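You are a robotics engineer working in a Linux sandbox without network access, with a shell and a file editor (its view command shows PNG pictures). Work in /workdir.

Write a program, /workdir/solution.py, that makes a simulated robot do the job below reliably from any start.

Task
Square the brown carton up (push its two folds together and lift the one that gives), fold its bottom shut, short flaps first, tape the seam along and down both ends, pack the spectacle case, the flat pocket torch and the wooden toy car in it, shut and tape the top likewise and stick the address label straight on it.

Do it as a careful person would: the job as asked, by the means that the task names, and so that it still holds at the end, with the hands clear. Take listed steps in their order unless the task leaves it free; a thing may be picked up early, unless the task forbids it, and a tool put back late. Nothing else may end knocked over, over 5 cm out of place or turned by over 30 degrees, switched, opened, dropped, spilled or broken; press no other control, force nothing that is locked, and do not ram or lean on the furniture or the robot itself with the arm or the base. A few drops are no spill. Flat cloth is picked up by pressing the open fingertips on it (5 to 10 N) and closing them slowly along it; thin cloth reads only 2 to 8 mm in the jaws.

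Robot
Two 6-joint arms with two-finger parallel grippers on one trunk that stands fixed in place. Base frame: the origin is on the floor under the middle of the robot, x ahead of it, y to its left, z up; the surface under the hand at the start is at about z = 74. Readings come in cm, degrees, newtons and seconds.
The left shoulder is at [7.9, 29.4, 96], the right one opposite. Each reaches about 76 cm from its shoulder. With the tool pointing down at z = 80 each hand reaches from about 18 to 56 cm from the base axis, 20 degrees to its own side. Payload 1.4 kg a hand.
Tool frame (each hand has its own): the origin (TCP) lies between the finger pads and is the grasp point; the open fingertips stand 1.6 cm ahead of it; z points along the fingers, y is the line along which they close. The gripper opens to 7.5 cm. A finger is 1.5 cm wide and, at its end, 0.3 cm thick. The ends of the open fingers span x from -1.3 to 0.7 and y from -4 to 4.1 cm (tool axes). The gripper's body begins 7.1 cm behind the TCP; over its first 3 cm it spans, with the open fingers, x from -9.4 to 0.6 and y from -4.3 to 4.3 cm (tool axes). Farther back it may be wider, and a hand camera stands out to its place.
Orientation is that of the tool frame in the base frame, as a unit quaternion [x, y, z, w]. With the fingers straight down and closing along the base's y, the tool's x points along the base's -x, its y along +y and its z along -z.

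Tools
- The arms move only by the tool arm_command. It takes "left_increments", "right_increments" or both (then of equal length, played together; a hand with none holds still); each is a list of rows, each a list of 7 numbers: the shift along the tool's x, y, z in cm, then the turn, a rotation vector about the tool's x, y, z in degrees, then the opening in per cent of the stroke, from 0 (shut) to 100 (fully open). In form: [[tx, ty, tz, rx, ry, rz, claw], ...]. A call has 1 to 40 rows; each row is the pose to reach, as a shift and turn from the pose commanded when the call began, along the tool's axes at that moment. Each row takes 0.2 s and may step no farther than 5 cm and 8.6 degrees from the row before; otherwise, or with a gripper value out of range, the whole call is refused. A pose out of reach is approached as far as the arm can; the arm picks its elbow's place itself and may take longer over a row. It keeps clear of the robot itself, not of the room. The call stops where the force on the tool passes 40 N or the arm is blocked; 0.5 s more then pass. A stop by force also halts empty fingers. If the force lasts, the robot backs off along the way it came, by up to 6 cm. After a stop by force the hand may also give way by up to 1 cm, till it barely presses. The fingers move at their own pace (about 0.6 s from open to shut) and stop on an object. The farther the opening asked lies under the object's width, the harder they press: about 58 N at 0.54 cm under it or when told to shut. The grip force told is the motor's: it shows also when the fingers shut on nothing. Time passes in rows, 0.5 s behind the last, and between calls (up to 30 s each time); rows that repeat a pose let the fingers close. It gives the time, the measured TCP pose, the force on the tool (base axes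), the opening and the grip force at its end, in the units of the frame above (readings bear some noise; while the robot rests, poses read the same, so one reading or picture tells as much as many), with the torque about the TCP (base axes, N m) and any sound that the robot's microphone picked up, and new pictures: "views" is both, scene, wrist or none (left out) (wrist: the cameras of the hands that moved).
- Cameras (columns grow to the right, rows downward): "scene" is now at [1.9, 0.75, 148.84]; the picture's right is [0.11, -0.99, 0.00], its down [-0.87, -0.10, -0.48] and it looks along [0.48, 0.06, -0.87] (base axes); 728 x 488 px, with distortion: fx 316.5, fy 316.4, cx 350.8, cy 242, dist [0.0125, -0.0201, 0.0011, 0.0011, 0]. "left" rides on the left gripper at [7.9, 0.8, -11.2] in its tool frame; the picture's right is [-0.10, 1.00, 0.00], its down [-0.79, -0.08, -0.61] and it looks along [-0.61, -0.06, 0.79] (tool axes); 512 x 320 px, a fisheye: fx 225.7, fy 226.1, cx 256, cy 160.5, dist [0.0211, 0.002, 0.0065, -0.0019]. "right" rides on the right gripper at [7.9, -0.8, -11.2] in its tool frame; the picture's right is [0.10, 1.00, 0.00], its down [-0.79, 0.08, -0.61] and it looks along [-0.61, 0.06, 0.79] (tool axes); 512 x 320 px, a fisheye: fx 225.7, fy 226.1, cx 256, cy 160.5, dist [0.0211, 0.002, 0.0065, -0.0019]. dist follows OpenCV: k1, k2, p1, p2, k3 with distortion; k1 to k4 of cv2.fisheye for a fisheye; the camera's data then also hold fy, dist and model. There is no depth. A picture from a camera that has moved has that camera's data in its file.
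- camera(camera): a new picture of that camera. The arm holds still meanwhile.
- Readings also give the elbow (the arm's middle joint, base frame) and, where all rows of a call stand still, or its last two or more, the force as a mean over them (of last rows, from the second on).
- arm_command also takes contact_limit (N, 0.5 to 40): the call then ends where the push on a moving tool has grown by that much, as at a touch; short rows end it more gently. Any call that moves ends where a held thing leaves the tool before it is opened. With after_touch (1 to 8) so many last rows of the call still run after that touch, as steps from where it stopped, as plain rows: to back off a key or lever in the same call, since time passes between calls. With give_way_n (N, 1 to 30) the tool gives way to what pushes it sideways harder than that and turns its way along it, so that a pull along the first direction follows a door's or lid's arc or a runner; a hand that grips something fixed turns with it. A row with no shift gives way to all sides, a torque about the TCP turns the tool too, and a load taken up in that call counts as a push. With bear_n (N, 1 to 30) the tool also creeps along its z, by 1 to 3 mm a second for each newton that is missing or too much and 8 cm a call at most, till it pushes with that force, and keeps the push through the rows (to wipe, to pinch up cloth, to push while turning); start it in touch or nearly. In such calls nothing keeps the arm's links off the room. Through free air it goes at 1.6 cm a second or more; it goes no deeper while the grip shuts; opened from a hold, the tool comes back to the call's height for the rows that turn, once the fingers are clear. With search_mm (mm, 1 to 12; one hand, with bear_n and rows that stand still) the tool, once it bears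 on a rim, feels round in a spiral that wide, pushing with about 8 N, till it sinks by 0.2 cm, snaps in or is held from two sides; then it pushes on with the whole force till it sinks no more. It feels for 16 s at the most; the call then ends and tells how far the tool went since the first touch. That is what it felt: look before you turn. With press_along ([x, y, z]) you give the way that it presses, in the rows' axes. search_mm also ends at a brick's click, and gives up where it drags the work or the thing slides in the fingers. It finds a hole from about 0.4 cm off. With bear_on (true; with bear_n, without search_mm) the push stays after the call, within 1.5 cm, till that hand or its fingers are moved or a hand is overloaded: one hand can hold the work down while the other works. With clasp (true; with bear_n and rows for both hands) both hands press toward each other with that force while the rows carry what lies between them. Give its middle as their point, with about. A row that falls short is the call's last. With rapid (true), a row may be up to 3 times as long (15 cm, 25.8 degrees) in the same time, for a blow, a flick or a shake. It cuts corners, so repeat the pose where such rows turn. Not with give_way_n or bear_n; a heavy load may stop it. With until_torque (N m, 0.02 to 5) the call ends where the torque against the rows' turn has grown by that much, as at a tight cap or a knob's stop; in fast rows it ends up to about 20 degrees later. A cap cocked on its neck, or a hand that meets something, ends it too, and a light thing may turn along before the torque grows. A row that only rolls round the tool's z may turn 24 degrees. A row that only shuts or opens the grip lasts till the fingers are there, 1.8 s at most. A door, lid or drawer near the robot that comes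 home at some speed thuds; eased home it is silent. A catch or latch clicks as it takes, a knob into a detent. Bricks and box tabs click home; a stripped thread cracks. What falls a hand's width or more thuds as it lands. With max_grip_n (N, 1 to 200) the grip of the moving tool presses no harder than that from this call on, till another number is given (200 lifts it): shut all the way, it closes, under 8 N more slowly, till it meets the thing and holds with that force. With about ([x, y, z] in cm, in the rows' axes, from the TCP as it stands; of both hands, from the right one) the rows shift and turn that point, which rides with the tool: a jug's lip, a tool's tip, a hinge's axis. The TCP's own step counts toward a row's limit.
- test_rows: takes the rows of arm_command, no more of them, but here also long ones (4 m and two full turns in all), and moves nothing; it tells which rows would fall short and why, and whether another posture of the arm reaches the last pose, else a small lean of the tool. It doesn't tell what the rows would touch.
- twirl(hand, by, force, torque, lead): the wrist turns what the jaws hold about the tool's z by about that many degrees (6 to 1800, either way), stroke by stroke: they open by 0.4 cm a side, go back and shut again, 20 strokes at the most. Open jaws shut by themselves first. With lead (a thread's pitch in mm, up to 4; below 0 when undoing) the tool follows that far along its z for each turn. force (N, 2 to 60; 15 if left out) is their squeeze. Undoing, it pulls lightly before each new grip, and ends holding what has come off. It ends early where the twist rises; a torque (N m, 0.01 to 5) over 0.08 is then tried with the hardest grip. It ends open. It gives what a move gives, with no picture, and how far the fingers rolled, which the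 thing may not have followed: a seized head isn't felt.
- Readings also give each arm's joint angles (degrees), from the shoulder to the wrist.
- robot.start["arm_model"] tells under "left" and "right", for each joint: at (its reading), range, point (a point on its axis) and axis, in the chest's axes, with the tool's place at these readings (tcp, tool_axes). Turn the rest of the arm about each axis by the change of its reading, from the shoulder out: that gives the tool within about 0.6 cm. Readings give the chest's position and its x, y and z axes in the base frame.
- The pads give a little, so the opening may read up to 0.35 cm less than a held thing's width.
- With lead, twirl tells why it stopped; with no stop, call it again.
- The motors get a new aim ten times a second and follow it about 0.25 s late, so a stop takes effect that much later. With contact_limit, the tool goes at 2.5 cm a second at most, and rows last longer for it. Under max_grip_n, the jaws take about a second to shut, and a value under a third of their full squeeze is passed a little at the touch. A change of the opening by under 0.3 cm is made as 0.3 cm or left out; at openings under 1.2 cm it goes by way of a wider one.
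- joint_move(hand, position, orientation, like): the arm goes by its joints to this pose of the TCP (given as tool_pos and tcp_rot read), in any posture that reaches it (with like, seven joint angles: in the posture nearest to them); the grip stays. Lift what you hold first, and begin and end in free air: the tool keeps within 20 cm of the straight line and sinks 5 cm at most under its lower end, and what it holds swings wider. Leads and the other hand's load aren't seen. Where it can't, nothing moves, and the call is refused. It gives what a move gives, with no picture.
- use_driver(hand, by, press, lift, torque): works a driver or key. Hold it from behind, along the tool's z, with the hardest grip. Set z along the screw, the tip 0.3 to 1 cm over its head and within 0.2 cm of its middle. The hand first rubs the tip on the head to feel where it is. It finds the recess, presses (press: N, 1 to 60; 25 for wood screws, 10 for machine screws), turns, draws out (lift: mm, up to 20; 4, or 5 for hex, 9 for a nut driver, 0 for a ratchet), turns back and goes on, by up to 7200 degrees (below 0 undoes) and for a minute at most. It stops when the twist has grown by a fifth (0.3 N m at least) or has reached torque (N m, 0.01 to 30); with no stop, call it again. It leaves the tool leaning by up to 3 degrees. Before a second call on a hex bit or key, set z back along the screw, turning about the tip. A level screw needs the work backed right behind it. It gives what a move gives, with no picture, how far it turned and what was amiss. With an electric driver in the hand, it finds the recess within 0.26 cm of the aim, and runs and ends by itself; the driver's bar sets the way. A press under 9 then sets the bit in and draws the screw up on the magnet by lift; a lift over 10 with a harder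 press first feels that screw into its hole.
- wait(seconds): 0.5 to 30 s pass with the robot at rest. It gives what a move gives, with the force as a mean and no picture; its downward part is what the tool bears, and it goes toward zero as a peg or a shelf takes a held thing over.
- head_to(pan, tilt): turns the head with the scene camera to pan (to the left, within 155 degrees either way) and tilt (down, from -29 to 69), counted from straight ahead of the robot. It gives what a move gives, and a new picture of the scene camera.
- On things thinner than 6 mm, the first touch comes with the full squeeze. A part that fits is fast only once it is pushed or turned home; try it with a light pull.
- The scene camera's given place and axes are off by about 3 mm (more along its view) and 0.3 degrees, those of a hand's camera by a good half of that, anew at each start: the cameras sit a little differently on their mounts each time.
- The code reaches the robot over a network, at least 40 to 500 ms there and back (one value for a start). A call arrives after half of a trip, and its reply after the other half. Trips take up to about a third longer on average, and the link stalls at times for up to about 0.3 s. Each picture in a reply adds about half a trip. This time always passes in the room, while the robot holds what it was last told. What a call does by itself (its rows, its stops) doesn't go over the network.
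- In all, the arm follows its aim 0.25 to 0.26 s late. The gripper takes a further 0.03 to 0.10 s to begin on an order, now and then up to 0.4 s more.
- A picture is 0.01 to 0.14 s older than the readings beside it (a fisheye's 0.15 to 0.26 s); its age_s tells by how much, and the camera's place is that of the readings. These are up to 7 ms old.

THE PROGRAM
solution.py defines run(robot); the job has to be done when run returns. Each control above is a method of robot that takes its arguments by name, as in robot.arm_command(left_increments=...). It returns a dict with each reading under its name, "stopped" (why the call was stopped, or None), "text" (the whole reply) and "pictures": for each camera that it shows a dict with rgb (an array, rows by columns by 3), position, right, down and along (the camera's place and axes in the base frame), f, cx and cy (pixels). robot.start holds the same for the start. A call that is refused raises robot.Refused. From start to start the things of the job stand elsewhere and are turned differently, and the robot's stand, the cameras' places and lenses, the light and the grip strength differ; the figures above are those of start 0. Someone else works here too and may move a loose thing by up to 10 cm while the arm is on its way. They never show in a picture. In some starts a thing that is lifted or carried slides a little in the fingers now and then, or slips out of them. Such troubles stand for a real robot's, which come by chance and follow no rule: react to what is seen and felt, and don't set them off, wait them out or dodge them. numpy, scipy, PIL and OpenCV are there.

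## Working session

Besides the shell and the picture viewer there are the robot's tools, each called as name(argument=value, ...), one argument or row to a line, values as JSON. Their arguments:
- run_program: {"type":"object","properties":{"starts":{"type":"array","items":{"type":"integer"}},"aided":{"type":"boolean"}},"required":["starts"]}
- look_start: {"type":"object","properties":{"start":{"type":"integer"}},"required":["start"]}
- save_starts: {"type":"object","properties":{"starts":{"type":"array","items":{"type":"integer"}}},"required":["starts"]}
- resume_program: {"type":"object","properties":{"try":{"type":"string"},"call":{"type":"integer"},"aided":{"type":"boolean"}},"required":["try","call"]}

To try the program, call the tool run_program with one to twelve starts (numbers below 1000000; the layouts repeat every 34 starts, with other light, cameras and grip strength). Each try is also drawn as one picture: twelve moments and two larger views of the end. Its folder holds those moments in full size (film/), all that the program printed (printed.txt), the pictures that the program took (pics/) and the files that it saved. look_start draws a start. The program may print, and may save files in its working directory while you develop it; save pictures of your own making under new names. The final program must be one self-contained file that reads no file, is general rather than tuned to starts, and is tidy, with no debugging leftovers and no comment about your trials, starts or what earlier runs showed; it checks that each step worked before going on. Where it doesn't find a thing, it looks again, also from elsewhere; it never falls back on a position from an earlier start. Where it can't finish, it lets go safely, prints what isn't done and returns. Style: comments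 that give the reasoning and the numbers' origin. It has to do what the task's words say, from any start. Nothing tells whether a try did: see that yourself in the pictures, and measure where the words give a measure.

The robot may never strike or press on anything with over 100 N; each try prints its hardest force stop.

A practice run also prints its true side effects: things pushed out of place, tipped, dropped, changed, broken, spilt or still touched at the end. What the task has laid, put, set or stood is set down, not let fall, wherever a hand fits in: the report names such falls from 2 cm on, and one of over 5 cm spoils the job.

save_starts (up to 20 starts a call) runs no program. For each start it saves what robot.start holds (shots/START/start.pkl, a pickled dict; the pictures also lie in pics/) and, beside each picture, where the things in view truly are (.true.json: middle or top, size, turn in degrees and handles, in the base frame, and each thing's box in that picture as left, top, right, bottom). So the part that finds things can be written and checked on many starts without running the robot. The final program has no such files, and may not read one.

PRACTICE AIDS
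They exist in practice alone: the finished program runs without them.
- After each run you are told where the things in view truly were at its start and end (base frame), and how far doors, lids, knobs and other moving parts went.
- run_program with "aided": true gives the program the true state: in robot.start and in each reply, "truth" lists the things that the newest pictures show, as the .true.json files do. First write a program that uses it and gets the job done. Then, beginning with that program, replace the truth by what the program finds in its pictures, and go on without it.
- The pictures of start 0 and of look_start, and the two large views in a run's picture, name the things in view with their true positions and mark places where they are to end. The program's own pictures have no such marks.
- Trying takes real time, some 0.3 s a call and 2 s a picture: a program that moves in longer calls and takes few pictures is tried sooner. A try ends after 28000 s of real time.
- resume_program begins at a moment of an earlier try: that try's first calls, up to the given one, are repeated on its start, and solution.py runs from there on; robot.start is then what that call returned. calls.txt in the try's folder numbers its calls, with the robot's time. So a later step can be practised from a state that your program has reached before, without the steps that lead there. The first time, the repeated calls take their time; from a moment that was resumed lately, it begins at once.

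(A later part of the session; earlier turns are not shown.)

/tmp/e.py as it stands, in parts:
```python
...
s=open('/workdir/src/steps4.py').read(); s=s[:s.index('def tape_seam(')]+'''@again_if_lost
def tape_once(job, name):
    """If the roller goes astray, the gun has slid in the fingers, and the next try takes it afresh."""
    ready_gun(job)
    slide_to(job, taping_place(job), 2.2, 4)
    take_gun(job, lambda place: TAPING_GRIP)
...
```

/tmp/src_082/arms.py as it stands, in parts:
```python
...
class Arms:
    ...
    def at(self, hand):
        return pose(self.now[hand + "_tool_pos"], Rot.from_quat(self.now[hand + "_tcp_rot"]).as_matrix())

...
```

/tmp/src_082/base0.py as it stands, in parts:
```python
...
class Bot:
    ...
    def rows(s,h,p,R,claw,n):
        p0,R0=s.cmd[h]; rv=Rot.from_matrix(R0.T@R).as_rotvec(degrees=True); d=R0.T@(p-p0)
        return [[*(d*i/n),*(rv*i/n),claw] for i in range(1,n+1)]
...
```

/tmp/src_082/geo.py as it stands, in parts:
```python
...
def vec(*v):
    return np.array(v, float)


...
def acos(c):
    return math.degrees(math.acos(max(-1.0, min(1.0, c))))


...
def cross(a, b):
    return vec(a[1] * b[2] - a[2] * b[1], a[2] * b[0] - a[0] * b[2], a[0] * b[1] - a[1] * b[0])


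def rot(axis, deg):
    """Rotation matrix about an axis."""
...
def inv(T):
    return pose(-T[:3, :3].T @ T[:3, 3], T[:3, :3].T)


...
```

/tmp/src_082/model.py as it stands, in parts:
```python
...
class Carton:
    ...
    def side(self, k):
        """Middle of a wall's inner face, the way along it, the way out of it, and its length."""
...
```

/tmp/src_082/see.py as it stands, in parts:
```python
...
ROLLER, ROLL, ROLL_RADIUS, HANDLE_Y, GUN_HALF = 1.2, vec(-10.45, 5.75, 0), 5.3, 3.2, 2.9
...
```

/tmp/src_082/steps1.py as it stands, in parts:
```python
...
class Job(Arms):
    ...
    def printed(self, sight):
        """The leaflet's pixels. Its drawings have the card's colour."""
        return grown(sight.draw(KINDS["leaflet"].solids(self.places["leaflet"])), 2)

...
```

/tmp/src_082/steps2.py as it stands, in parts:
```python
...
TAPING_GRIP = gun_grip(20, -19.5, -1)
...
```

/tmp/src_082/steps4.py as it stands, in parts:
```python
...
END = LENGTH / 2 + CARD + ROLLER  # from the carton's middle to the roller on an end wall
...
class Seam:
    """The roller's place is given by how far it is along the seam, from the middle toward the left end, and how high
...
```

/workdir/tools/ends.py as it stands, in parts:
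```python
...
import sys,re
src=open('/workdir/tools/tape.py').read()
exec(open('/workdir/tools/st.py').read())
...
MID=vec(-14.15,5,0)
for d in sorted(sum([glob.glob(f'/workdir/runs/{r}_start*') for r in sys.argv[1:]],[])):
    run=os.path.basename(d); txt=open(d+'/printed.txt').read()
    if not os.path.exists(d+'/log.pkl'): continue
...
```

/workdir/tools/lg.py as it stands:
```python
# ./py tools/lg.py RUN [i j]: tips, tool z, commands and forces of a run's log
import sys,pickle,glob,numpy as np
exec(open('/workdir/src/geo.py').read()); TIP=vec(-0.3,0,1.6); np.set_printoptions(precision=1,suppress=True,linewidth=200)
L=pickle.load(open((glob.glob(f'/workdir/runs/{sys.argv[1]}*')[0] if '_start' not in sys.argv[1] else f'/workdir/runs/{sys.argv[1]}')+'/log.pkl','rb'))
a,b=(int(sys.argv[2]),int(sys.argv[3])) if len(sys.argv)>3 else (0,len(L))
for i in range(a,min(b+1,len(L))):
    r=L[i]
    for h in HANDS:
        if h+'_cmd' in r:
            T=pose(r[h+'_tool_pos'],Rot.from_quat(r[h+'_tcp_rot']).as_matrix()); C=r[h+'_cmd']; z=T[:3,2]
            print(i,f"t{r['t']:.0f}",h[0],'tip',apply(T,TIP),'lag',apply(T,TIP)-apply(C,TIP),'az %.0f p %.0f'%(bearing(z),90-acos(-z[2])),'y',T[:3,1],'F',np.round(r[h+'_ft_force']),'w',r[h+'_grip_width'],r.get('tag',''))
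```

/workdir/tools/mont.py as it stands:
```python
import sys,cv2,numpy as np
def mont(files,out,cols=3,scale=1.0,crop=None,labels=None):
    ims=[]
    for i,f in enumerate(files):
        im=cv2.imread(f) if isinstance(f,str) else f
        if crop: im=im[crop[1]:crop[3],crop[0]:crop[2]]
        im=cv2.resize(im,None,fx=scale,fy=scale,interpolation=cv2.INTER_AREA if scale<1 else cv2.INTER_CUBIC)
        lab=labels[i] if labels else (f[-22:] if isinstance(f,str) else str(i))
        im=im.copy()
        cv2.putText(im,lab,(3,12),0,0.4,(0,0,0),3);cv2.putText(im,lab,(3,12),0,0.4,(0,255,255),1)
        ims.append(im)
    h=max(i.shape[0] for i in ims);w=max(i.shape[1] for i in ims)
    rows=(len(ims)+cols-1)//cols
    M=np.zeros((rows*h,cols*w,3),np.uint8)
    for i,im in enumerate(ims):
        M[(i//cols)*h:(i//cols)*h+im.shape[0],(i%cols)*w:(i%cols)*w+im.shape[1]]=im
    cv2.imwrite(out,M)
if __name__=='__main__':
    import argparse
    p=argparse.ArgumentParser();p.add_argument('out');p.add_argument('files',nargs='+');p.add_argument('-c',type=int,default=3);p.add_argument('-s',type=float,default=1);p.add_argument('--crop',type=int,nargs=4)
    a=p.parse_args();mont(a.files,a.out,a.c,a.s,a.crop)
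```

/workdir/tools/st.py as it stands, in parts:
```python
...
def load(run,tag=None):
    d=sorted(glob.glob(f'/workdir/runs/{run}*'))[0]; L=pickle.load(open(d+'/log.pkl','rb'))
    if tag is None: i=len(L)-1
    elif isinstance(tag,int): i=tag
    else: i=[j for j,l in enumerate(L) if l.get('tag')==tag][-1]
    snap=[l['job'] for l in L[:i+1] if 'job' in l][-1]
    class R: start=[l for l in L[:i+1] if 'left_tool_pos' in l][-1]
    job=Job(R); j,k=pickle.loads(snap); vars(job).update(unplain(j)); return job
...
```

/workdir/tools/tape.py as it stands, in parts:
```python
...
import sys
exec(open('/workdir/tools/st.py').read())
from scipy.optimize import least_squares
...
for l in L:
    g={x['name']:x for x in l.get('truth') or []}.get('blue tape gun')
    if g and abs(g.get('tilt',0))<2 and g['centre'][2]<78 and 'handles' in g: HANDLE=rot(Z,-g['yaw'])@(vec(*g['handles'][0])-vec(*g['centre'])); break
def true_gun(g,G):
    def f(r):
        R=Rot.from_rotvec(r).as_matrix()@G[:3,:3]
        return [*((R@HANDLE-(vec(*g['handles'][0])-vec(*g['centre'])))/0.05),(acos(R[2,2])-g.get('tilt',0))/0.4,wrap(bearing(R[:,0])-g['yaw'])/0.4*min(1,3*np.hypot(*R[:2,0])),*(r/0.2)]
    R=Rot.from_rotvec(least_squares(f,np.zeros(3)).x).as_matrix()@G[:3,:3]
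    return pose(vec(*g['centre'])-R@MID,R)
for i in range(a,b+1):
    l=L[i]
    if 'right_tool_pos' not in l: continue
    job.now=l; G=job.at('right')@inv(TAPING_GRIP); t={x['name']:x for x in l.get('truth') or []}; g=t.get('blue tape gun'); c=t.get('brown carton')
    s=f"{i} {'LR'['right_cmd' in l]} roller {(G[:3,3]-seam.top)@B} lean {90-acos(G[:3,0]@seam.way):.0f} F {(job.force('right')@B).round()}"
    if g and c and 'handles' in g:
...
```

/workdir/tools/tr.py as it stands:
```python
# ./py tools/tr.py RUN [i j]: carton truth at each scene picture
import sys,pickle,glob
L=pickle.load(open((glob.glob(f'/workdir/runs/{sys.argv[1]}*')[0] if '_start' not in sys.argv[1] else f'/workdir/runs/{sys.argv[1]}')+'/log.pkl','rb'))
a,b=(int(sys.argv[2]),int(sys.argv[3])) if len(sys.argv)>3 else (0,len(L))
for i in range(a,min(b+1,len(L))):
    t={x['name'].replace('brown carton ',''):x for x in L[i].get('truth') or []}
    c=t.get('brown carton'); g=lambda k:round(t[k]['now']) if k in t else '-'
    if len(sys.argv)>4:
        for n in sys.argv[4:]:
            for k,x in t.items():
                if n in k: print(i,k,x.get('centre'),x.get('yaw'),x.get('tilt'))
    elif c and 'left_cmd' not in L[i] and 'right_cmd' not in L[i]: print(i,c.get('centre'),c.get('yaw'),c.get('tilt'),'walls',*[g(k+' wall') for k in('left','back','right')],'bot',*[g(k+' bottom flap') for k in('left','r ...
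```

```bash
cd /workdir && cat > tools/offs.py <<'E'
import sys,re
src=open('/workdir/tools/tape.py').read()
exec(open('/workdir/tools/st.py').read())
from scipy.optimize import least_squares
exec(src[src.index('def true_gun'):src.index('for i in range(a,b+1)')])
MID=vec(-14.15,5,0); rows=[]
for d in sorted(sum([glob.glob(f'/workdir/runs/{r}_start*') for r in sys.argv[1:]],[])):
    run=os.path.basename(d); txt=open(d+'/printed.txt').read()
    if not os.path.exists(d+'/log.pkl'): continue
    L=pickle.load(open(d+'/log.pkl','rb')); HANDLE=vec(-8.85,-1.8,0)
    for l in L:
        g={x['name']:x for x in l.get('truth') or []}.get('blue tape gun')
        if g and abs(g.get('tilt',0))<2 and g['centre'][2]<78 and 'handles' in g: HANDLE=rot(Z,-g['yaw'])@(vec(*g['handles'][0])-vec(*g['centre'])); break
    for m in list(re.finditer(r'   wall (\d+) 4.5 0',txt))[:3]:
        w=int(m[1]); job=load(run,w); seam=Seam(job.carton); B=np.column_stack([seam.way,cross(Z,seam.way),Z])
        def get(i):
            l=L[i]; job.now=l; G=job.at('right')@inv(TAPING_GRIP); t={x['name']:x for x in l.get('truth') or []}; g=t.get('blue tape gun'); c=t.get('brown carton')
            if not(g and c and 'handles' in g): return None
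            T=true_gun(g,G); box=min([(vec(*c["centre"])-job.carton.side(k)[0]-.17*job.carton.side(k)[2])@B for k in(1,3)],key=np.linalg.norm); p=(T[:3,3]-seam.top)@B-box*[1,1,0]
            return (G[:3,3]-seam.top)@B,p,90-acos(G[:3,0]@seam.way),90-acos(T[:3,0]@seam.way),(inv(T)@job.at('right'))[:3,3]
        S=[(i,get(i)) for i in range(w-1,min(w+55,len(L))) if 'right_cmd' in L[i]]; S=[(i,s) for i,s in S if s]
        a=S[0][1] if S else None; b=next((s for i,s in S if s[0][0]>-1),None); c=next((s for i,s in S if s[2]<-45),None); 
        if not(a and b and c): continue
        print(run[:3],run[9:].rjust(2),w,'wall %5.1f true %5.1f dl %3.0f | level %4.1f off %4.1f dl %3.0f | lean %3.0f true %3.0f off %4.1f %4.1f'%(a[0][0]+END,a[1][0]+END,a[3]-a[2],b[0][2]-ROLLER,b[0][0]-b[1][0],b[3]-b[2],c[2],c[3],c[0][0]-c[1][0],c[0][2]-c[1][2]),a[4],c[4],job.carton.middle[:2])
        rows.append([1,a[0][0]+END,b[0][2]-ROLLER,c[0][0]-c[1][0],c[3]-c[2]])
R=np.array(rows)
for k in(3,4):
    co=np.linalg.lstsq(R[:,:3],R[:,k],rcond=None)[0]; r=R[:,k]-R[:,:3]@co; print(co.round(2).tolist(),R[:,k].std(),r.std(),np.abs(r).max())
E
./py tools/offs.py 081 082
```

```text
081 55 245 wall  -0.0 true   0.2 dl  -1 | level -0.8 off -0.9 dl   0 | lean -53 true -51 off -1.7 -0.1 [-19.1   3.1  -1.3] [-18.5   3.3  -1.4] [ 42.8 -18.9]
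081 56 259 wall  -0.4 true  -0.3 dl   3 | level  0.8 off -0.2 dl   3 | lean -52 true -53 off  1.5  0.7 [-20.1   2.8  -1.2] [-20.6   3.5  -0.8] [ 41.7 -19.8]
081 56 1271 wall  -0.3 true  -0.3 dl   3 | level  0.5 off  0.2 dl   2 | lean -52 true -52 off  1.6  0.8 [-20.    2.9  -0.7] [-20.8   3.4  -0.4] [ 40.8 -19.2]
081 57 260 wall   1.8 true  -0.2 dl  -7 | level -1.0 off  1.2 dl  -6 | lean -53 true -56 off -0.4 -1.4 [-18.9   3.2  -0.6] [-18.5   3.3  -0.1] [ 42.9 -18.9]
081 57 606 wall   1.9 true  -0.2 dl  -7 | level -1.6 off  1.5 dl  -7 | lean -53 true -57 off -0.3 -1.9 [-18.7   3.3  -0.7] [-18.2   3.1  -0.2] [ 43.1 -18.9]
081 58 228 wall   0.2 true  -0.0 dl  -1 | level  0.2 off  0.1 dl  -1 | lean -52 true -53 off  0.4 -0.1 [-19.9   3.1  -0.8] [-19.7   3.4  -0.9] [ 44.2 -19.3]
081 58 577 wall   0.1 true   0.0 dl  -1 | level  0.1 off  0.3 dl  -1 | lean -52 true -54 off  0.7 -0.1 [-20.1   3.1  -0.9] [-20.    3.3  -1.2] [ 45.  -18.2]
081 59 283 wall  -0.2 true  -0.2 dl   1 | level  0.6 off -0.2 dl   1 | lean -51 true -53 off  0.9  0.5 [-20.    2.9   1.6] [-20.3   3.7   2. ] [ 43.  -19.3]
081 59 663 wall  15.7 true  15.6 dl   1 | level  0.6 off  0.1 dl   1 | lean -52 true -53 off  1.1  0.6 [-20.4   3.4  -0.9] [-20.5   3.6  -0.8] [ 42.8 -19.1]
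081 60 244 wall  -1.4 true   0.2 dl   4 | level  1.7 off -1.1 dl   3 | lean -51 true -52 off  0.9  1.2 [-21.    2.8  -0.9] [-21.2   3.8  -1.1] [ 42.5 -18.9]
   heard 11 snap, rip
081 60 579 wall  -1.6 true  -0.0 dl   4 | level  1.3 off -0.9 dl   3 | lean -51 true -52 off  1.0  1.2 [-20.7   2.9  -0.8] [-21.3   3.6  -1. ] [ 42.8 -18.6]
081 61 229 wall   0.9 true  -0.2 dl  -4 | level -1.0 off  0.1 dl  -3 | lean -53 true -53 off -1.3 -0.8 [-19.2   3.4  -1.4] [-18.2   3.   -1.8] [ 41.8 -18.8]
081 61 583 wall   0.7 true  -0.6 dl  -4 | level -1.2 off  0.3 dl  -2 | lean -53 true -53 off -0.6 -0.8 [-19.2   3.4  -1.2] [-18.5   2.8  -1.8] [ 43.7 -17.9]
081 62 237 wall   0.5 true  -0.3 dl  -4 | level -1.7 off -0.5 dl  -2 | lean -53 true -51 off -2.2 -0.6 [-18.3   3.5  -1.1] [-17.8   3.3  -0.6] [ 42.9 -18.8]
081 62 584 wall  17.1 true  18.5 dl  -1 | level -2.0 off -1.4 dl  -1 | lean -53 true -51 off -2.3 -0.7 [-17.5   3.7   0. ] [-17.8   3.3  -0.2] [ 41.6 -18.8]
081 63 231 wall  -0.0 true   0.0 dl  -2 | level -0.4 off -0.5 dl  -2 | lean -53 true -53 off -1.2 -0.4 [-19.5   3.1  -1. ] [-19.    3.2  -1.2] [ 42.  -18.4]
081 63 562 wall  -0.3 true  -0.1 dl  -2 | level -0.5 off -0.6 dl  -1 | lean -53 true -54 off -0.7 -0.5 [-19.6   3.2  -0.6] [-19.3   3.   -0.8] [ 42.4 -17.9]
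082 64 232 wall  -0.3 true  -0.4 dl  -1 | level -0.4 off -0.7 dl   0 | lean -53 true -51 off -1.3  0.2 [-19.7   3.3  -1.3] [-18.8   3.2  -1.7] [ 42.8 -18.9]
082 64 621 wall  -0.6 true  -0.1 dl  -1 | level -1.0 off -1.0 dl  -0 | lean -53 true -51 off -1.8 -0.1 [-19.5   3.4  -0.8] [-18.5   3.1  -1.2] [ 42.7 -18.3]
082 65 225 wall  -1.2 true  -0.0 dl   4 | level  2.3 off -0.5 dl   3 | lean -50 true -53 off  2.3  1.3 [-21.3   2.5  -0.5] [-22.2   3.7  -0.6] [ 42.4 -19.1]
082 65 303 wall  -1.1 true  -0.1 dl   4 | level  2.3 off -0.2 dl   3 | lean -50 true -53 off  2.7  1.4 [-21.3   2.4  -0.5] [-22.2   3.7  -0.7] [ 42.5 -19.3]
082 65 385 wall  -1.0 true  -0.2 dl   4 | level  2.4 off -0.0 dl   3 | lean -51 true -53 off  2.6  1.4 [-21.4   2.5  -0.6] [-22.3   3.7  -0.6] [ 42.4 -19.6]
082 66 263 wall   0.1 true  -0.3 dl  -0 | level  0.2 off -0.7 dl  -0 | lean -52 true -53 off -0.1  0.5 [-19.4   3.2  -1.2] [-20.    3.9  -0.4] [ 43.7 -19. ]
082 67 308 wall  -1.0 true  -0.0 dl   3 | level  0.8 off -0.8 dl   2 | lean -52 true -52 off  0.3  0.7 [-20.5   3.   -0.8] [-20.4   3.5  -1.4] [ 42.9 -19. ]
082 67 651 wall  -0.8 true  -0.3 dl   2 | level  0.6 off -0.4 dl   2 | lean -52 true -52 off  0.8  0.6 [-20.4   3.   -0.8] [-20.4   3.4  -1.4] [ 42.7 -19.5]
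082 68 226 wall  -2.1 true   0.1 dl   7 | level  2.9 off -1.4 dl   5 | lean -51 true -51 off  1.8  2.4 [-21.3   2.5  -0.4] [-22.7   4.   -0.2] [ 43.1 -19.8]
082 71 230 wall  -1.5 true  -0.2 dl   1 | level -0.3 off -1.9 dl   2 | lean -53 true -49 off -2.1  0.9 [-19.5   3.4  -1.2] [-19.2   3.5  -1. ] [ 42.2 -18.7]
082 74 243 wall   0.2 true  -0.0 dl  -2 | level -1.4 off -1.2 dl   0 | lean -53 true -50 off -2.5 -0.3 [-18.6   3.2  -1.3] [-17.9   3.1  -1.5] [ 42.8 -18.7]
082 75 260 wall  -0.9 true  -0.2 dl   2 | level  0.9 off -0.7 dl   2 | lean -51 true -52 off  0.7  0.8 [-20.1   2.9  -1. ] [-20.6   3.8  -0.8] [ 44.6 -19.3]
082 80 352 wall  -0.4 true  -0.4 dl  -0 | level  2.1 off  0.6 dl  -1 | lean -50 true -56 off  2.9  0.3 [-21.    2.6  -0.5] [-22.    3.8  -0.1] [ 40.5 -18.4]
082 80 422 wall  -0.4 true  -0.5 dl   0 | level  2.0 off  0.8 dl  -1 | lean -50 true -56 off  3.0  0.4 [-20.8   2.6  -0.3] [-22.    3.9  -0. ] [ 41.3 -18.5]
082 80 500 wall  -0.6 true  -0.5 dl  -0 | level  2.1 off  0.4 dl  -1 | lean -50 true -57 off  2.9  0.3 [-20.9   2.6  -0.3] [-22.1   3.9  -0.1] [ 40.1 -19. ]
082 90 301 wall  -0.2 true  -0.5 dl   2 | level  0.9 off  0.2 dl   2 | lean -52 true -53 off  1.6  0.7 [-20.1   2.9  -1. ] [-20.6   3.5  -0.6] [ 41.7 -19.8]
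[-0.11, 0.04, 1.17] 1.6551109969907838 0.6961434050063869 1.5711610091742036
[-0.48, -0.06, -1.16] 2.5574317755550253 2.09029097897398 5.252671986417838
```

```bash
cd /workdir && ./py tools/tape.py 082_start68 248 268 | cut -c1-200; tools/b2 082 68 77 90 70 66 71
```

```text
249 R roller [ 2.4 -1.7  4.6] lean -24 F [-1. -2.  3.] TRUE [2.6 0.5 1.5] lean -20 yaw 0 tip 5 box [-0.2  0.3] 0 L 0.8 14  rip
250 R roller [ 4.8 -1.2  4.4] lean -37 F [-1. -0.  1.] TRUE [3.7 1.  1.6] lean -36 yaw -0 tip 7 box [-0.2  0.3] 0 L 0.8 15  rip
251 R roller [ 6.4 -1.6  3.9] lean -51 F [-1.  1. -0.] TRUE [ 4.5 -0.1  1.5] lean -51 yaw -0 tip 7 box [-0.2  0.3] 0 L 0.8 15 
252 R roller [ 7.8 -1.7  3.7] lean -52 F [-1.  1.  0.] TRUE [ 5.8 -0.1  1.5] lean -53 yaw 1 tip 7 box [-0.2  0.3] 0 L 0.8 14  rip
253 R roller [ 8.8 -2.   3.7] lean -52 F [-0.  2. -0.] TRUE [ 6.7 -0.5  1.4] lean -52 yaw 1 tip 6 box [-0.2  0.3] 0 L 0.8 15 
254 R roller [ 9.7 -2.1  3.6] lean -52 F [-1.  1. -0.] TRUE [ 7.7 -0.7  1.4] lean -52 yaw 0 tip 6 box [-0.2  0.3] 0 L 0.8 15  rip
255 R roller [10.6 -2.1  3.6] lean -51 F [-2.  1. -0.] TRUE [ 8.4 -0.8  1.5] lean -52 yaw 0 tip 6 box [-0.2  0.3] 0 L 0.8 15 
256 R roller [11.4 -1.9  3.5] lean -51 F [-2.  0. -2.] TRUE [ 9.2 -0.6  1.4] lean -52 yaw 0 tip 6 box [-0.2  0.3] 0 L 0.8 16 
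257 R roller [12.4 -1.9  3.5] lean -51 F [-2.  0. -1.] TRUE [10.2 -0.6  1.4] lean -52 yaw 0 tip 6 box [-0.2  0.3] 0 L 0.8 16 
258 R roller [12.9 -1.5  3.4] lean -51 F [-3.  2. -2.] TRUE [10.5 -0.3  1.5] lean -52 yaw 2 tip 5 box [-0.2  0.3] 0 L 0.8 14 
259 R roller [13.2 -1.1  3.4] lean -51 F [-7.  7. -2.] TRUE [10.8  0.5  1.5] lean -52 yaw 4 tip 5 box [-0.2  0. ] 0 L 0.8 15 
260 R roller [13.3 -1.1  3.3] lean -51 F [-12.   8.  -3.] TRUE [10.8 -0.3  1.4] lean -52 yaw 4 tip 2 box [-0.2 -0.2] 0 L 0.8 14 
261 R roller [13.6 -1.1  3.3] lean -51 F [-14.  14.  -3.] TRUE [10.8 -0.8  1.4] lean -53 yaw 3 tip 1 box [-0.2 -0.5] 0 L 0.8 14 
262 R roller [13.8 -1.   3.3] lean -50 F [-17.  18.  -4.] TRUE [11.2 -0.4  1.2] lean -52 yaw 6 tip -0 box [-0.2 -0.7] 0 L 0.8 12 
263 R roller [13.8 -1.   3.3] lean -50 F [-17.  18.  -3.] TRUE [11.2 -0.4  1.2] lean -52 yaw 6 tip -0 box [-0.2 -0.7] 0 L 0.8 13 
264 R roller [13.8 -0.9  3.3] lean -50 F [-17.  18.  -3.] TRUE [11.2 -0.4  1.2] lean -52 yaw 6 tip -0 box [-0.2 -0.7] 0 L 0.8 13 
265 L roller [15.4 -2.1  2.5] lean -49 F [-9. 10. -5.] TRUE [13.3 -1.4  0.4] lean -51 yaw 1 tip 2 box [-0.7 -1.4] 2 L 5.7 -1 
266 R roller [12.7 -1.2  6.1] lean -56 F [-0.  7. -1.] TRUE [11.4 -0.1  3.9] lean -56 yaw -7 tip 17 box [-0.7 -1.4] 2 L 5.4 0 
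267 R roller [13.3 -1.9  8.7] lean -54 F [-1.  1. -6.] TRUE [12.  -1.   6.5] lean -54 yaw -7 tip 15 box [-0.7 -1.4] 2 L 5.4 -1 
268 L roller [13.3 -2.   8.8] lean -54 F [-1.  0. -4.] TRUE [11.9 -1.   6.6] lean -54 yaw -6 tip 14 box [-0.7 -1.4] 2 L 9.9 1 
-- 66 (L32)
   lost sight of the carton #105form_carton>set_square>see_again 
   the left arm does not get through #336turn_over>stand_up>grasp_flap>arrive>travel 
   #337 the left wrist leant 14 N x2
   #346  plan -2.1 stand the carton up (35, 1, -70, 6.2) l reach@0=-0.3 
   stopped in row 2  #348turn_over>stand_up>grasp_flap>arrive>travel 
   #349 the right upper arm leant 7 N 
   #351  plan -19.3 stand the carton up (5, 7, -75, 6.2) l reach@0=-4.7 
   found no way to stand the carton up #351turn_over>stand_up 
   Not done: turn the carton over; pack the goods; fold the top 
-- 68 (L0)
   #259 the left forearm leant 8 N x4
   #263 taping: the roller does not get to the carton's edge 
   #265 the left forearm leant 21 N 
   #266 the reading the left forearm leant 39 N 
   stopped in row 5  #266tape_seam>tape_once>set_down>travel 
   #267 the left forearm leant 10 N 
   #278  plan -1.2 move the tape gun (0, 10, -26, 1, -9, 0) r carton@0=0.2 x4
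   stopped in row 3  #295tape_seam>tape_once>ready_gun>move_gun>take_gun>take>travel 
   stopped in row 21  #301free_hands>park>travel 
   Not done: tape the bottom; turn the carton over; pack the go 
-- 70 (L2)
   #203  plan -11.0 take a long flap by its end (9.0, 90) l mate@0=-2.7 
   found no way to take a long flap by its end #209shut_end>shut_near_flap>pinch_long_flap 
   #212  plan -11.4 take a long flap by its end (9.0, 90) l mate@0=-2.8 
   found no way to take a long flap by its end #212shut_end>shut_near_flap>pinch_long_flap 
   #214  plan -11.1 take a long flap by its end (9.0, 90) l mate@0=-2.8 
   found no way to take a long flap by its end #214shut_end>shut_near_flap>pinch_long_flap 
   cannot find the tape gun #231return_gun>search 
   cannot find the tape gun #236take_stock>search x2
   Not done: fold the bottom shut; tape the bottom; turn the ca 
-- 71 (L3)
   found no place to turn the carton over #275turn_over>lay_over>choose_lying_place>choose_lying_place x3
   #279  plan -5.1 move the tape gun (0, 0, -21, -1, 0, 0) r carton@1=-4.9 
   found no way to move the tape gun #280return_gun>move_gun>take_gun>take>noted>plan 
   #282  plan -5.5 move the tape gun (0, 20, -21, -1, -18, 0) r carton@1=-4.4 
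   found no way to move the tape gun #283return_gun>move_gun>take_gun>take>noted>plan 
   #285  plan -5.4 move the tape gun (0, 0, -21, -1, 0, 0) r carton@1=-5.2 
   found no way to move the tape gun #286return_gun>move_gun>take_gun>take>noted>plan 
   Not done: turn the carton over; pack the goods; fold the top 
-- 77 (L9)
   #3  plan -1.1 reach the carton's folds ((28, 40, 0, 0), (28, 0, 0, 0)) l label@7=-0.5 r tape gun@1=2.8 x2
   #87  plan -1.6 stand the carton up (35, 5, -55, 6.2) l own@0=0.0 
   #155  plan -1.4 take a long flap by its end (9.0, 90) l own@4=-0.4 
   cannot get hold of a flap #199shut_end>shut_far_flap>pinch_long_flap>grasp_flap 
   #207  plan -4.1 press a short flap (-8, 12) r work6/ball34@4=-3.7 
   found no way to press a short flap #207shut_end>iron_short_flap 
   #209  plan -4.1 press a short flap (-8, 12) r work6/ball34@4=-3.7 
   found no way to press a short flap #209shut_end>iron_short_flap 
   Not done: fold the bottom shut; tape the bottom; turn the ca 
-- 90 (L22)
   stopped in row 2  #564shut_end>shut_far_flap>finish_long_flap 
   #632  plan -10.6 press the long flaps (55,) l own@1=-2.6 
   #632 taping: found no way to press the long flaps 
   #674  plan -11.0 press the long flaps (55,) l own@1=-2.7 
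   #674 taping: found no way to press the long flaps 
   #691  plan -10.7 press the long flaps (55,) l own@1=-2.6 
   #691 taping: found no way to press the long flaps 
   #707  plan -10.9 press the long flaps (55,) l own@1=-2.6 
   #707 taping: found no way to press the long flaps 
   the tape does not cover the seam #880tape_seam 
   Not done: tape the top; stick the label on 
```

```bash
cd /workdir && sed -n '/== set_square/,/Trouble/p' runs/082_start77/printed.txt | cut -c1-150 | head -50; ./py tools/lg.py 082_start77 148 166 | cut -c1-220
```

```text
== set_square #112 t262 cpu82
== moved tape gun #124 t284 cpu83
== slide_to #124 t284 cpu83
   seen [ 40.6 -26.6  87. ] -63 89 moved [0. 0.] err [ 0.6 -0.7 -0. ] -1 true shear [86.5] tilt 90
== bend_short_flap #133 t311 cpu83
   seen [ 40.7 -27.9  87. ] -60 85 moved [ 0.2 -1.3] err [ 0.6 -0.8 -0. ] 0 true shear [83.3] tilt 90
   seen [ 40.7 -27.9  87. ] -60 85 moved [-0.  0.] err [ 0.6 -0.8 -0. ] 0 true shear [83.3] tilt 90
== iron_short_flap #139 t334 cpu84
   seen [ 40.5 -27.3  87. ] -62 90 moved [-0.1  0.6] err [ 0.5 -0.7 -0. ] -1 true shear [87.6] tilt 90
   seen [ 40.5 -27.3  87. ] -61 90 moved [-0. -0.] err [ 0.6 -0.7 -0. ] 0 true shear [87.6] tilt 90
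== bend_short_flap #149 t362 cpu85
   seen [ 40.8 -26.7  87. ] -57 89 moved [0.2 0.6] err [ 0.5 -0.5 -0. ] 0 true shear [87.6] tilt 90
   seen [ 40.7 -26.6  87. ] -56 89 moved [-0.   0.1] err [ 0.6 -0.7 -0. ] 1 true shear [87.6] tilt 90
== iron_short_flap #155 t384 cpu85
   seen [ 40.4 -25.9  87. ] -56 90 moved [-0.4  0.8] err [ 0.6 -1.  -0. ] 0 true shear [86.8] tilt 90
   seen [ 40.3 -25.7  87. ] -56 90 moved [-0.1  0.2] err [ 0.5 -0.8 -0. ] 0 true shear [86.8] tilt 90
   seen [ 40.5 -25.8  87. ] -54 90 moved [ 0.2 -0.1] err [ 0.9 -1.1 -0. ] 1 true shear [85.9] tilt 89
   seen [ 40.5 -27.3  87. ] -70 90 moved [-0.5 -1. ] err [ 0.7 -0.6 -0. ] -2 true shear [86.9] tilt 88
   seen [ 40.3 -27.   87. ] -65 90 moved [-0.3  0.3] err [ 0.9 -0.8 -0.2] 0 true shear [88.0] tilt 86
  plan -0.5 take a long flap by its end (9.0, 90) l own@4=3.3
   seen [ 40.4 -27.2  87. ] -65 90 moved [ 0.2 -0.1] err [ 1.1 -0.5 -0.2] -1 true shear [89.1] tilt 85
   seen [ 39.  -27.1  87. ] -63 90 moved [-1.4  0.1] err [ 0.7 -0.7 -0.2] 0 true shear [89.1] tilt 87
   seen [ 38.3 -26.8  87. ] -61 90 moved [-0.7  0.3] err [ 0.7 -0.4 -0.2] 0 true shear [89.1] tilt 87
   seen [ 38.  -26.7  87. ] -61 90 moved [-0.3  0.2] err [ 0.7 -0.5 -0.4] 0 true shear [89.2] tilt 87
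   seen [ 37.4 -26.2  87. ] -59 90 moved [-0.6  0.5] err [ 0.8 -0.3 -0.5] -1 true shear [89.6] tilt 86
   seen [ 37.3 -26.6  87. ] -59 90 moved [-0.2 -0.5] err [ 0.6 -0.6 -0.5] 0 true shear [89.4] tilt 87
  plan -1.4 take a long flap by its end (9.0, 90) l own@4=-0.4
   seen [ 36.9 -26.3  87. ] -58 90 moved [-0.4  0.4] err [ 0.7 -0.3 -0.5] -1 true shear [89.4] tilt 87
   seen [ 36.4 -26.7  87. ] -58 90 moved [-0.5 -0.5] err [ 0.4 -0.5 -0.5] 0 true shear [89.4] tilt 88
Trouble: cannot get hold of a flap
148 t360 r tip [ 36.2 -20.2  97.2] lag [-0.1  0.1  0.2] az 70 p 47 y [-0.4  0.8  0.5] F [-0.  0.  1.] w 3.45 
149 t362 r tip [ 37.7 -22.9 101.6] lag [ 0.1 -0.1 -0.1] az 69 p 48 y [-0.4  0.8  0.5] F [-3.  1. -2.] w 3.45 bend_short_flap
151 t367 r tip [ 38.9 -23.8 101.3] lag [-0.1  0.1  0.1] az -57 p 55 y [-0.8 -0.5 -0. ] F [ 0. -1.  1.] w 0.0 
153 t371 r tip [ 40.8 -27.3  91. ] lag [ 0.1 -0.1  0.2] az -59 p 66 y [-0.8 -0.5  0. ] F [-1.  1.  0.] w 0.0 
155 t384 r tip [ 38.9 -24.  101.2] lag [-0.1 -0.1 -0. ] az -57 p 54 y [-0.8 -0.5 -0. ] F [ 0.  0. -1.] w 0.0 iron_short_flap
157 t391 r tip [ 38.5 -37.8 101.6] lag [-0.  -0.   0.2] az -55 p 75 y [0.8 0.6 0. ] F [-0. -0.  0.] w 7.48 
159 t393 r tip [ 38.5 -37.7  96.2] lag [-0. -0. -0.] az -57 p 75 y [ 0.8  0.6 -0. ] F [ 1. -0.  0.] w 7.48 
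160 t395 r tip [ 38.5 -37.6  96.1] lag [-0.   0.  -0.1] az -56 p 75 y [0.8 0.6 0. ] F [ 1. -1.  2.] w 0.26 
162 t397 r tip [ 37.  -37.6  96.1] lag [ 0.3 -0.1 -0.1] az -65 p 75 y [0.9 0.4 0. ] F [2. 0. 1.] w 0.26 
163 t405 l tip [ 47.1 -15.3 103.6] lag [1.8 0.8 0.4] az -62 p -0 y [0.9 0.5 0. ] F [2. 7. 3.] w 5.42 
164 t406 l tip [ 46.1 -15.7 103.6] lag [0.8 0.4 0.4] az -63 p -1 y [0.9 0.5 0. ] F [4. 8. 2.] w 5.4 
166 t408 l tip [ 45.3 -16.3 100.8] lag [0.8 0.2 2.6] az -65 p -4 y [0.9 0.4 0. ] F [4. 7. 7.] w 5.42 
```

```bash
cd /workdir && ./py tools/lg.py 082_start77 166 178 | cut -c1-220; ./py tools/tr.py 082_start77 156 172 carton | cut -c1-200; ./py tools/pic.py 082_start77 161 165 170 -c 3 -s 1 -z 2; sed -n 1,30p tools/pic.py
```

```text
166 t408 l tip [ 45.3 -16.3 100.8] lag [0.8 0.2 2.6] az -65 p -4 y [0.9 0.4 0. ] F [4. 7. 7.] w 5.42 
167 t410 l tip [ 44.  -16.8  98.9] lag [-0.6 -0.4  0.6] az -68 p -0 y [ 0.9  0.4 -0. ] F [2. 2. 2.] w 0.0 
168 t411 l tip [ 44.9 -16.2  99. ] lag [0.4 0.2 0.7] az -66 p -0 y [ 0.9  0.4 -0. ] F [ 4. 10.  2.] w 5.42 
169 t412 l tip [ 45.1 -15.8 100.5] lag [-0.2  0.3 -2.7] az -65 p 4 y [ 0.9  0.4 -0. ] F [ 2.  7. -5.] w 5.43 
171 t414 l tip [ 45.1 -16.1 100.5] lag [ 0.5  0.8 -2.7] az -64 p 5 y [0.9 0.4 0. ] F [ 6.  7. -4.] w 5.42 
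172 t415 l tip [ 44.5 -16.7 103.2] lag [-0.1  0.1 -0. ] az -65 p 0 y [0.9 0.4 0. ] F [ 3.  9. -4.] w 5.4 
174 t417 l tip [ 44.9 -17.4 102.3] lag [ 0.2 -0.4  3.6] az -65 p -6 y [0.9 0.4 0. ] F [ 4. 11.  4.] w 5.4 
175 t419 l tip [ 43.7 -18.  101.6] lag [-0.9 -1.1  2.9] az -68 p -5 y [0.9 0.4 0. ] F [1. 3. 2.] w 0.0 
176 t421 l tip [ 44.6 -17.5 101.6] lag [-0.  -0.5  2.9] az -66 p -5 y [0.9 0.4 0. ] F [5. 8. 3.] w 5.42 
177 t422 l tip [ 44.  -17.1 103.8] lag [-0.6 -0.3  0.6] az -66 p -2 y [ 0.9  0.4 -0. ] F [ 4.  5. -5.] w 5.43 
156 brown carton [33.0, -29.5, 87.1] -56.0 90
157 brown carton [33.0, -29.5, 87.1] -56.0 90
158 brown carton [33.0, -29.5, 87.1] -56.0 90
159 brown carton [33.0, -29.5, 87.1] -56.0 90
160 brown carton [33.0, -29.5, 87.1] -55.0 89
161 brown carton [33.0, -29.5, 87.1] -55.0 89
162 brown carton [33.3, -28.4, 87.2] -65.0 88
163 brown carton [32.8, -29.2, 87.1] -67.0 88
164 brown carton [32.2, -29.5, 87.1] -68.0 88
165 brown carton [32.2, -29.5, 87.1] -68.0 88
166 brown carton [31.4, -29.9, 87.1] -67.0 90
167 brown carton [32.2, -29.6, 87.1] -66.0 90
168 brown carton [31.2, -30.1, 87.1] -66.0 90
169 brown carton [32.0, -29.6, 87.2] -65.0 86
170 brown carton [32.0, -29.6, 87.2] -65.0 86
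171 brown carton [32.0, -29.9, 87.2] -65.0 86
172 brown carton [31.9, -30.0, 87.2] -64.0 85
# ./py tools/pic.py RUN_startN i j ... [-c cols] [-s scale] [-z 1 = no crop]: pictures of these log entries -> /tmp/m.png
import sys,glob,os,cv2
sys.path.insert(0,'/workdir/tools')
from mont import mont
a=sys.argv[1:]; opt={}
for k in('-c','-s','-z'):
    if k in a: i=a.index(k); opt[k]=float(a[i+1]); del a[i:i+2]
files=[];labs=[]
for w in a:
    if 'start' in w:
        d='/workdir/runs/'+w; run=w
        pics=sorted(glob.glob(d+'/pics/*.png'),key=lambda f:int(os.path.basename(f).split('_')[0])); pics=[p for p in pics if not os.path.basename(p).startswith('000')]
        idx=[int(l.split()[0]) for l in open(d+'/calls.txt') if l.split()[-1] in('camera','head_to')][-len(pics):]
        if os.path.exists(d+'/offset'): idx=[i-int(open(d+'/offset').read()) for i in idx]
        continue
    k=min(range(len(idx)),key=lambda k:abs(idx[k]-int(w))); im=cv2.imread(pics[k])
    if not opt.get('-z'): im=im[30:330,230:550] if 'scene' in pics[k] else im[10:310,96:416]
    files.append(im); labs.append(f'{run} #{idx[k]}')
mont(files,'/tmp/m.png',int(opt.get('-c',3)),opt.get('-s',1.6),None,labs)
```

View /tmp/m.png

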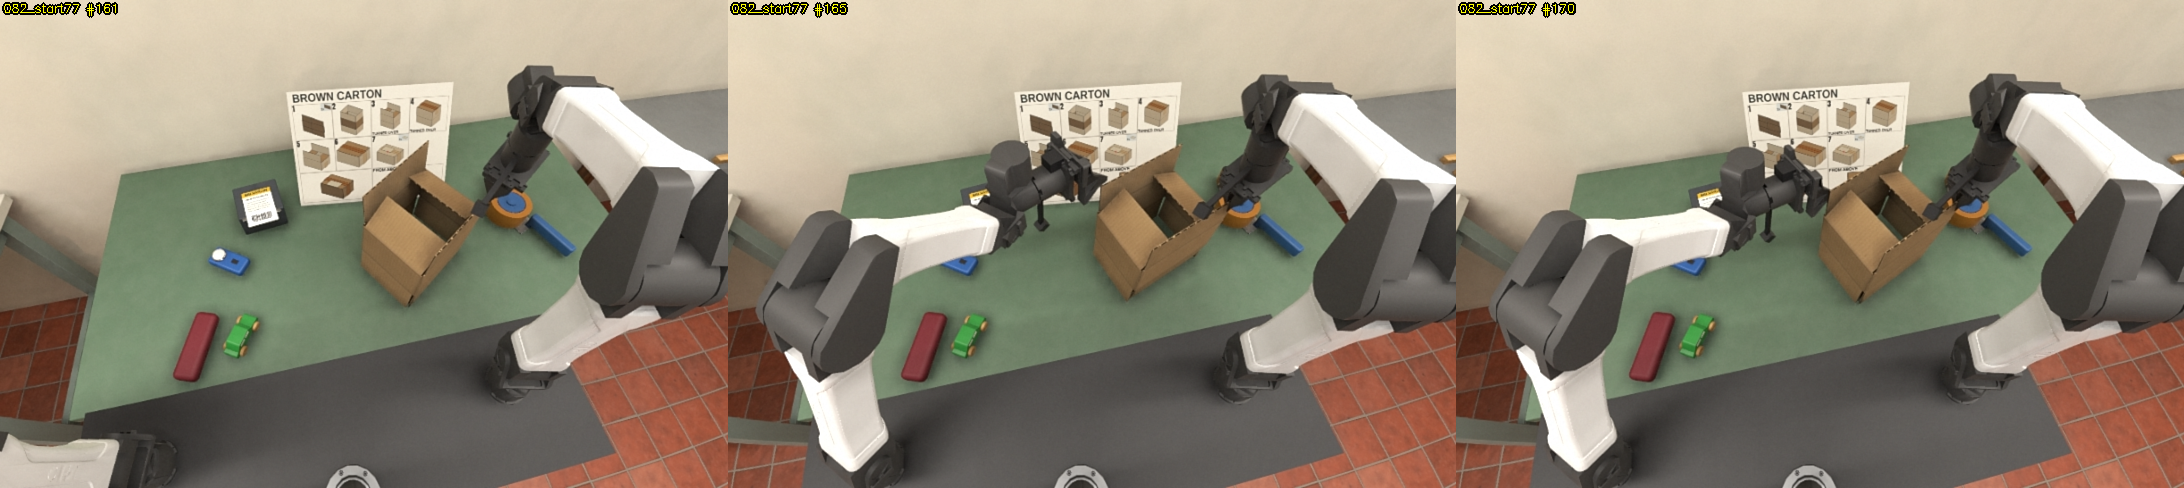

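```bash
cd /workdir && ./py tools/lg.py 082_start68 274 302 | cut -c1-170; sed -n '/#267/,$p' runs/082_start68/printed.txt | cut -c1-250 | head -40;  ./py tools/tr.py 082_start68 294 296 | cut -c1-200 | head -12
```

```text
274 t555 r tip [ 33.4 -65.7  79.8] lag [-0.1  1.1 -1. ] az 16 p 71 y [ 0.2 -1.  -0. ] F [-0.  1. -1.] w 7.5 
275 t558 r tip [  8.7 -53.4 100.7] lag [-0.7  1.  -1.7] az -65 p 81 y [1.  0.1 0.1] F [ 1. -1.  2.] w 7.5 
276 t559 r tip [  9.4 -54.3 102.3] lag [ 0.   0.1 -0. ] az -79 p 80 y [1.  0.1 0. ] F [ 0.  0. -0.] w 7.5 
279 t566 r tip [ 61.3 -31.9  80. ] lag [0.1 0.3 0.2] az 69 p 76 y [-0.9 -0.4 -0.2] F [-4.  0.  1.] w 7.5 
281 t571 r tip [  9.4 -54.4 102.4] lag [-0.  -0.1  0. ] az -81 p 80 y [1.  0.1 0. ] F [ 1. -2.  1.] w 7.5 
283 t577 r tip [ 60.6 -30.3  80. ] lag [-0.   0.5  0.3] az 72 p 76 y [-0.9 -0.4 -0.2] F [-4. -0. -1.] w 7.5 
285 t578 r tip [ 60.6 -30.8  79.7] lag [-0.   0.6  0.2] az 73 p 77 y [-0.9 -0.4 -0.2] F [-4.  1. -0.] w 7.5 
286 t580 r tip [ 60.4 -30.9  75.3] lag [-0.2  0.5  0.2] az 74 p 77 y [-0.9 -0.4 -0.2] F [1. 1. 0.] w 7.5 
287 t582 r tip [ 60.4 -30.9  75.2] lag [-0.3  0.5  0.2] az 75 p 77 y [-0.9 -0.4 -0.2] F [0. 0. 0.] w 0.0 
288 t583 r tip [ 60.5 -30.9  75.1] lag [-0.2  0.5  0.1] az 74 p 77 y [-0.9 -0.4 -0.2] F [ 1.  0. -0.] w 7.5 
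289 t584 r tip [ 60.6 -30.9  80.5] lag [-0.1  0.5 -0.1] az 74 p 77 y [-0.9 -0.4 -0.2] F [-1.  0. -0.] w 7.5 
290 t586 r tip [ 60.3 -30.5  79.5] lag [-0.3  0.4 -0.2] az 76 p 77 y [-0.9 -0.4 -0.1] F [-3. -0.  0.] w 7.5 
292 t591 r tip [  9.6 -54.2 102.3] lag [ 0.2  0.2 -0. ] az -82 p 80 y [ 1.   0.1 -0. ] F [ 1. -2.  1.] w 7.5 
294 t597 r tip [ 61.1 -22.3  83.1] lag [2.5 4.  3.5] az 23 p 77 y [0.8 0.5 0.2] F [ -7. -11.  33.] w 7.5 
295 t599 r tip [ 57.  -15.7  75.6] lag [-1.6 10.7 -4. ] az 94 p 46 y [1.  0.2 0.1] F [-17. -11.  34.] w 7.37 
296 t600 r tip [ 54.5 -16.8  72.7] lag [ 0.1  3.4 -8.4] az 101 p 46 y [1.  0.2 0. ] F [26. -9. -5.] w 7.5 
297 t603 r tip [ 55.1 -19.1  75. ] lag [ 2.8  2.2 -3. ] az 96 p 45 y [1.  0.2 0.1] F [-4.  1. -1.] w 7.5 
298 t604 r tip [ 54.7 -19.1  74.8] lag [ 2.1  4.4 -5.6] az 98 p 45 y [1.  0.2 0.1] F [-5.  1. -3.] w 7.5 
299 t606 r tip [ 55.  -19.1  75.2] lag [ 2.7  4.4 -5. ] az 97 p 45 y [1.  0.2 0.1] F [-3.  1. -1.] w 7.5 
300 t607 r tip [ 55.  -19.2  75.3] lag [ 45.6  35.1 -27.1] az 97 p 45 y [1.  0.2 0.1] F [-3.  0. -1.] w 7.5 
301 t613 r tip [  9.7 -54.6 101.5] lag [ 0.2 -0.2 -0.8] az -76 p 80 y [1.  0.1 0. ] F [-0.  2. -1.] w 7.5 
#267 t532 r [ 29.4   4.1 115. ] e [0.3 0.4 0.2] 3 F [ 0. -2. -6.] w 2.18  the left forearm leant on something, up to 10 N | hardest press of base, trunk or arm so far: 38 N
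#268 t538 l [  8.9  54.  103.8] e [-0.5  0.2 -0. ] 2 F [0. 1. 1.] w 0.0  hardest press of base, trunk or arm so far: 38 N
   heard 269 snap
#270 t550 r [ 32.7 -65.3  79.6] e [-1.1  0.8 -1.6] 2 F [ 0. -0. -3.] w 2.18  hardest press of base, trunk or arm so far: 38 N
#271 t551 r [ 34.1 -65.5  77.4] e [ 0.4  0.6 -0.4] 5 F [-1. -1.  2.] w 2.18  hardest press of base, trunk or arm so far: 38 N
#272 t552 r [ 34.2 -66.2  76.7] e [ 0.8  0.6 -0.3] 6 F [-3.  1.  2.] w 2.18  hardest press of base, trunk or arm so far: 38 N
#273 t554 r [ 33.8 -64.4  77. ] e [0.4 2.4 0. ] 8 F [-3.  2. 11.] w 7.45  hardest press of base, trunk or arm so far: 38 N
#274 t555 r [ 33.2 -65.8  81.4] e [-0.2  1.  -1. ] 4 F [-0.  1. -1.] w 7.5  hardest press of base, trunk or arm so far: 38 N
#275 t558 r [  8.6 -52.8 102.2] e [-0.8  1.  -1.7] 4 F [ 1. -1.  2.] w 7.5  hardest press of base, trunk or arm so far: 38 N
#276 t559 r [  9.4 -53.7 103.9] e [ 0.   0.1 -0. ] 0 F [ 0.  0. -0.] w 7.5  hardest press of base, trunk or arm so far: 38 N
   seen [ 44.4 -19.1  87. ] -48 90 moved [1.2 0.7] err [-0.1  0.1 -0. ] 0 true shear [] tilt 90
== take_stock #278 t559 cpu22
  plan -1.2 move the tape gun (0, 10, -26, 1, -9, 0) r carton@0=0.2
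#279 t566 r [ 61.3 -32.5  81.5] e [0.1 0.3 0.2] 1 F [-4.  0.  1.] w 7.5  hardest press of base, trunk or arm so far: 38 N
#281 t571 r [  9.3 -53.9 103.9] e [-0.  -0.1  0. ] 1 F [ 1. -2.  1.] w 7.5  hardest press of base, trunk or arm so far: 38 N
  plan -2.4 move the tape gun (0, 10, -26, 1, -9, 0) r carton@1=-1.0
#283 t577 r [ 60.6 -31.   81.5] e [-0.   0.5  0.3] 1 F [-4. -0. -1.] w 7.5  hardest press of base, trunk or arm so far: 38 N
#285 t578 r [ 60.6 -31.4  81.2] e [-0.   0.6  0.2] 0 F [-4.  1. -0.] w 7.5  hardest press of base, trunk or arm so far: 38 N
#286 t580 r [ 60.5 -31.6  76.8] e [-0.2  0.5  0.2] 0 F [1. 1. 0.] w 7.5  hardest press of base, trunk or arm so far: 38 N
#287 t582 r [ 60.4 -31.5  76.8] e [-0.3  0.5  0.2] 0 F [0. 0. 0.] w 0.0  hardest press of base, trunk or arm so far: 38 N
#288 t583 r [ 60.5 -31.6  76.6] e [-0.2  0.5  0.1] 0 F [ 1.  0. -0.] w 7.5  hardest press of base, trunk or arm so far: 38 N
#289 t584 r [ 60.6 -31.5  82. ] e [-0.1  0.5 -0.1] 0 F [-1.  0. -0.] w 7.5  hardest press of base, trunk or arm so far: 38 N
  plan -2.4 move the tape gun (0, 10, -26, 1, -9, 0) r carton@1=-1.0
#290 t586 r [ 60.4 -31.1  81. ] e [-0.3  0.4 -0.2] 1 F [-3. -0.  0.] w 7.5  hardest press of base, trunk or arm so far: 38 N
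#292 t591 r [  9.5 -53.6 103.8] e [ 0.2  0.2 -0. ] 1 F [ 1. -2.  1.] w 7.5  hardest press of base, trunk or arm so far: 38 N
  plan -2.5 move the tape gun (0, -10, -21, -1, 0, 0) r carton@0=-2.2
#294 t597 r [ 60.6 -22.2  84.6] e [2.3 3.6 3.5] 16 F [ -7. -11.  33.] w 7.5  hardest press of base, trunk or arm so far: 38 N
#295 t599 r [ 57.  -16.6  77. ] e [-1.3  9.2 -4.2] 55 F [-17. -11.  34.] w 7.37 stopped in row 3 (right hand): the force on the tool passed its limit at 185 N (the readin hardest press of base, trunk or arm so far: 38 N | stopped in row 3 (right hand
Trouble: a move was stopped in row 3 (right hand): the force on the tool passed its limit at 185 N (the readings are from after the stop); the commanded pose is now the measured one
   at #295  ['tape_seam:2483', 'tape_once:2458', 'ready_gun:1439', 'move_gun:1411', 'take_gun:1386', 'take:1241', 'travel:681']
#296 t600 r [ 54.6 -17.7  74. ] e [ 0.3  3.5 -8.4] 6 F [26. -9. -5.] w 7.5 stopped in row 4 (right hand): the arm was blocked; the commanded pose is now the measured hardest press of base, trunk or arm so far: 38 N | stopped in row 4 (right hand): th
#297 t603 r [ 55.2 -20.   76.4] e [ 2.7  2.2 -3. ] 4 F [-4.  1. -1.] w 7.5 stopped in row 7 (right hand): the arm was blocked; the commanded pose is now the measured hardest press of base, trunk or arm so far: 38 N | stopped in row 7 (right hand): th
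#298 t604 r [ 54.8 -20.   76.2] e [ 2.2  4.4 -5.6] 1 F [-5.  1. -3.] w 7.5 stopped in row 2 (right hand): the arm was blocked; the commanded pose is now the measured right hand out of reach, approached as far as the arm can: row 1 (row 1: joint 3, 4 
#299 t606 r [ 55.1 -20.   76.6] e [ 2.7  4.4 -5. ] 1 F [-3.  1. -1.] w 7.5 stopped in row 2 (right hand): the arm was blocked; the commanded pose is now the measured right hand out of reach, approached as far as the arm can: row 1 (row 1: joint 3, 4 
#300 t607 r [ 55.1 -20.1  76.6] e [ 45.8  33.7 -27.3] 55 F [-3.  0. -1.] w 7.5  right hand out of reach, approached as far as the arm can: row 1 (row 1: joint 4 at its end (1 is at the shoulder); short by 3.4 cm and 4.0 
#301 t613 r [  9.6 -54.  103. ] e [ 0.2 -0.2 -0.8] 1 F [-0.  2. -1.] w 7.5 stopped in row 21 (right hand): the arm was blocked; the commanded pose is now the measure hardest press of base, trunk or arm so far: 38 N | stopped in row 21 (right hand): t
Trouble: a move was stopped in row 21 (right hand): the arm was blocked; the commanded pose is now the measured one
   at #301  ['free_hands:2902', 'park:1081', 'travel:681']
#303 t616 r [ 34.8 -65.5  81.5] e [ 0.  -0.3  0.4] 1 F [-1.  3.  0.] w 7.5  hardest press of base, trunk or arm so far: 38 N
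#305 t618 r [ 33.7 -68.1  81.6] e [-0.1 -0.4  0.5] 1 F [-1.  3. -1.] w 7.5  hardest press of base, trunk or arm so far: 38 N
```

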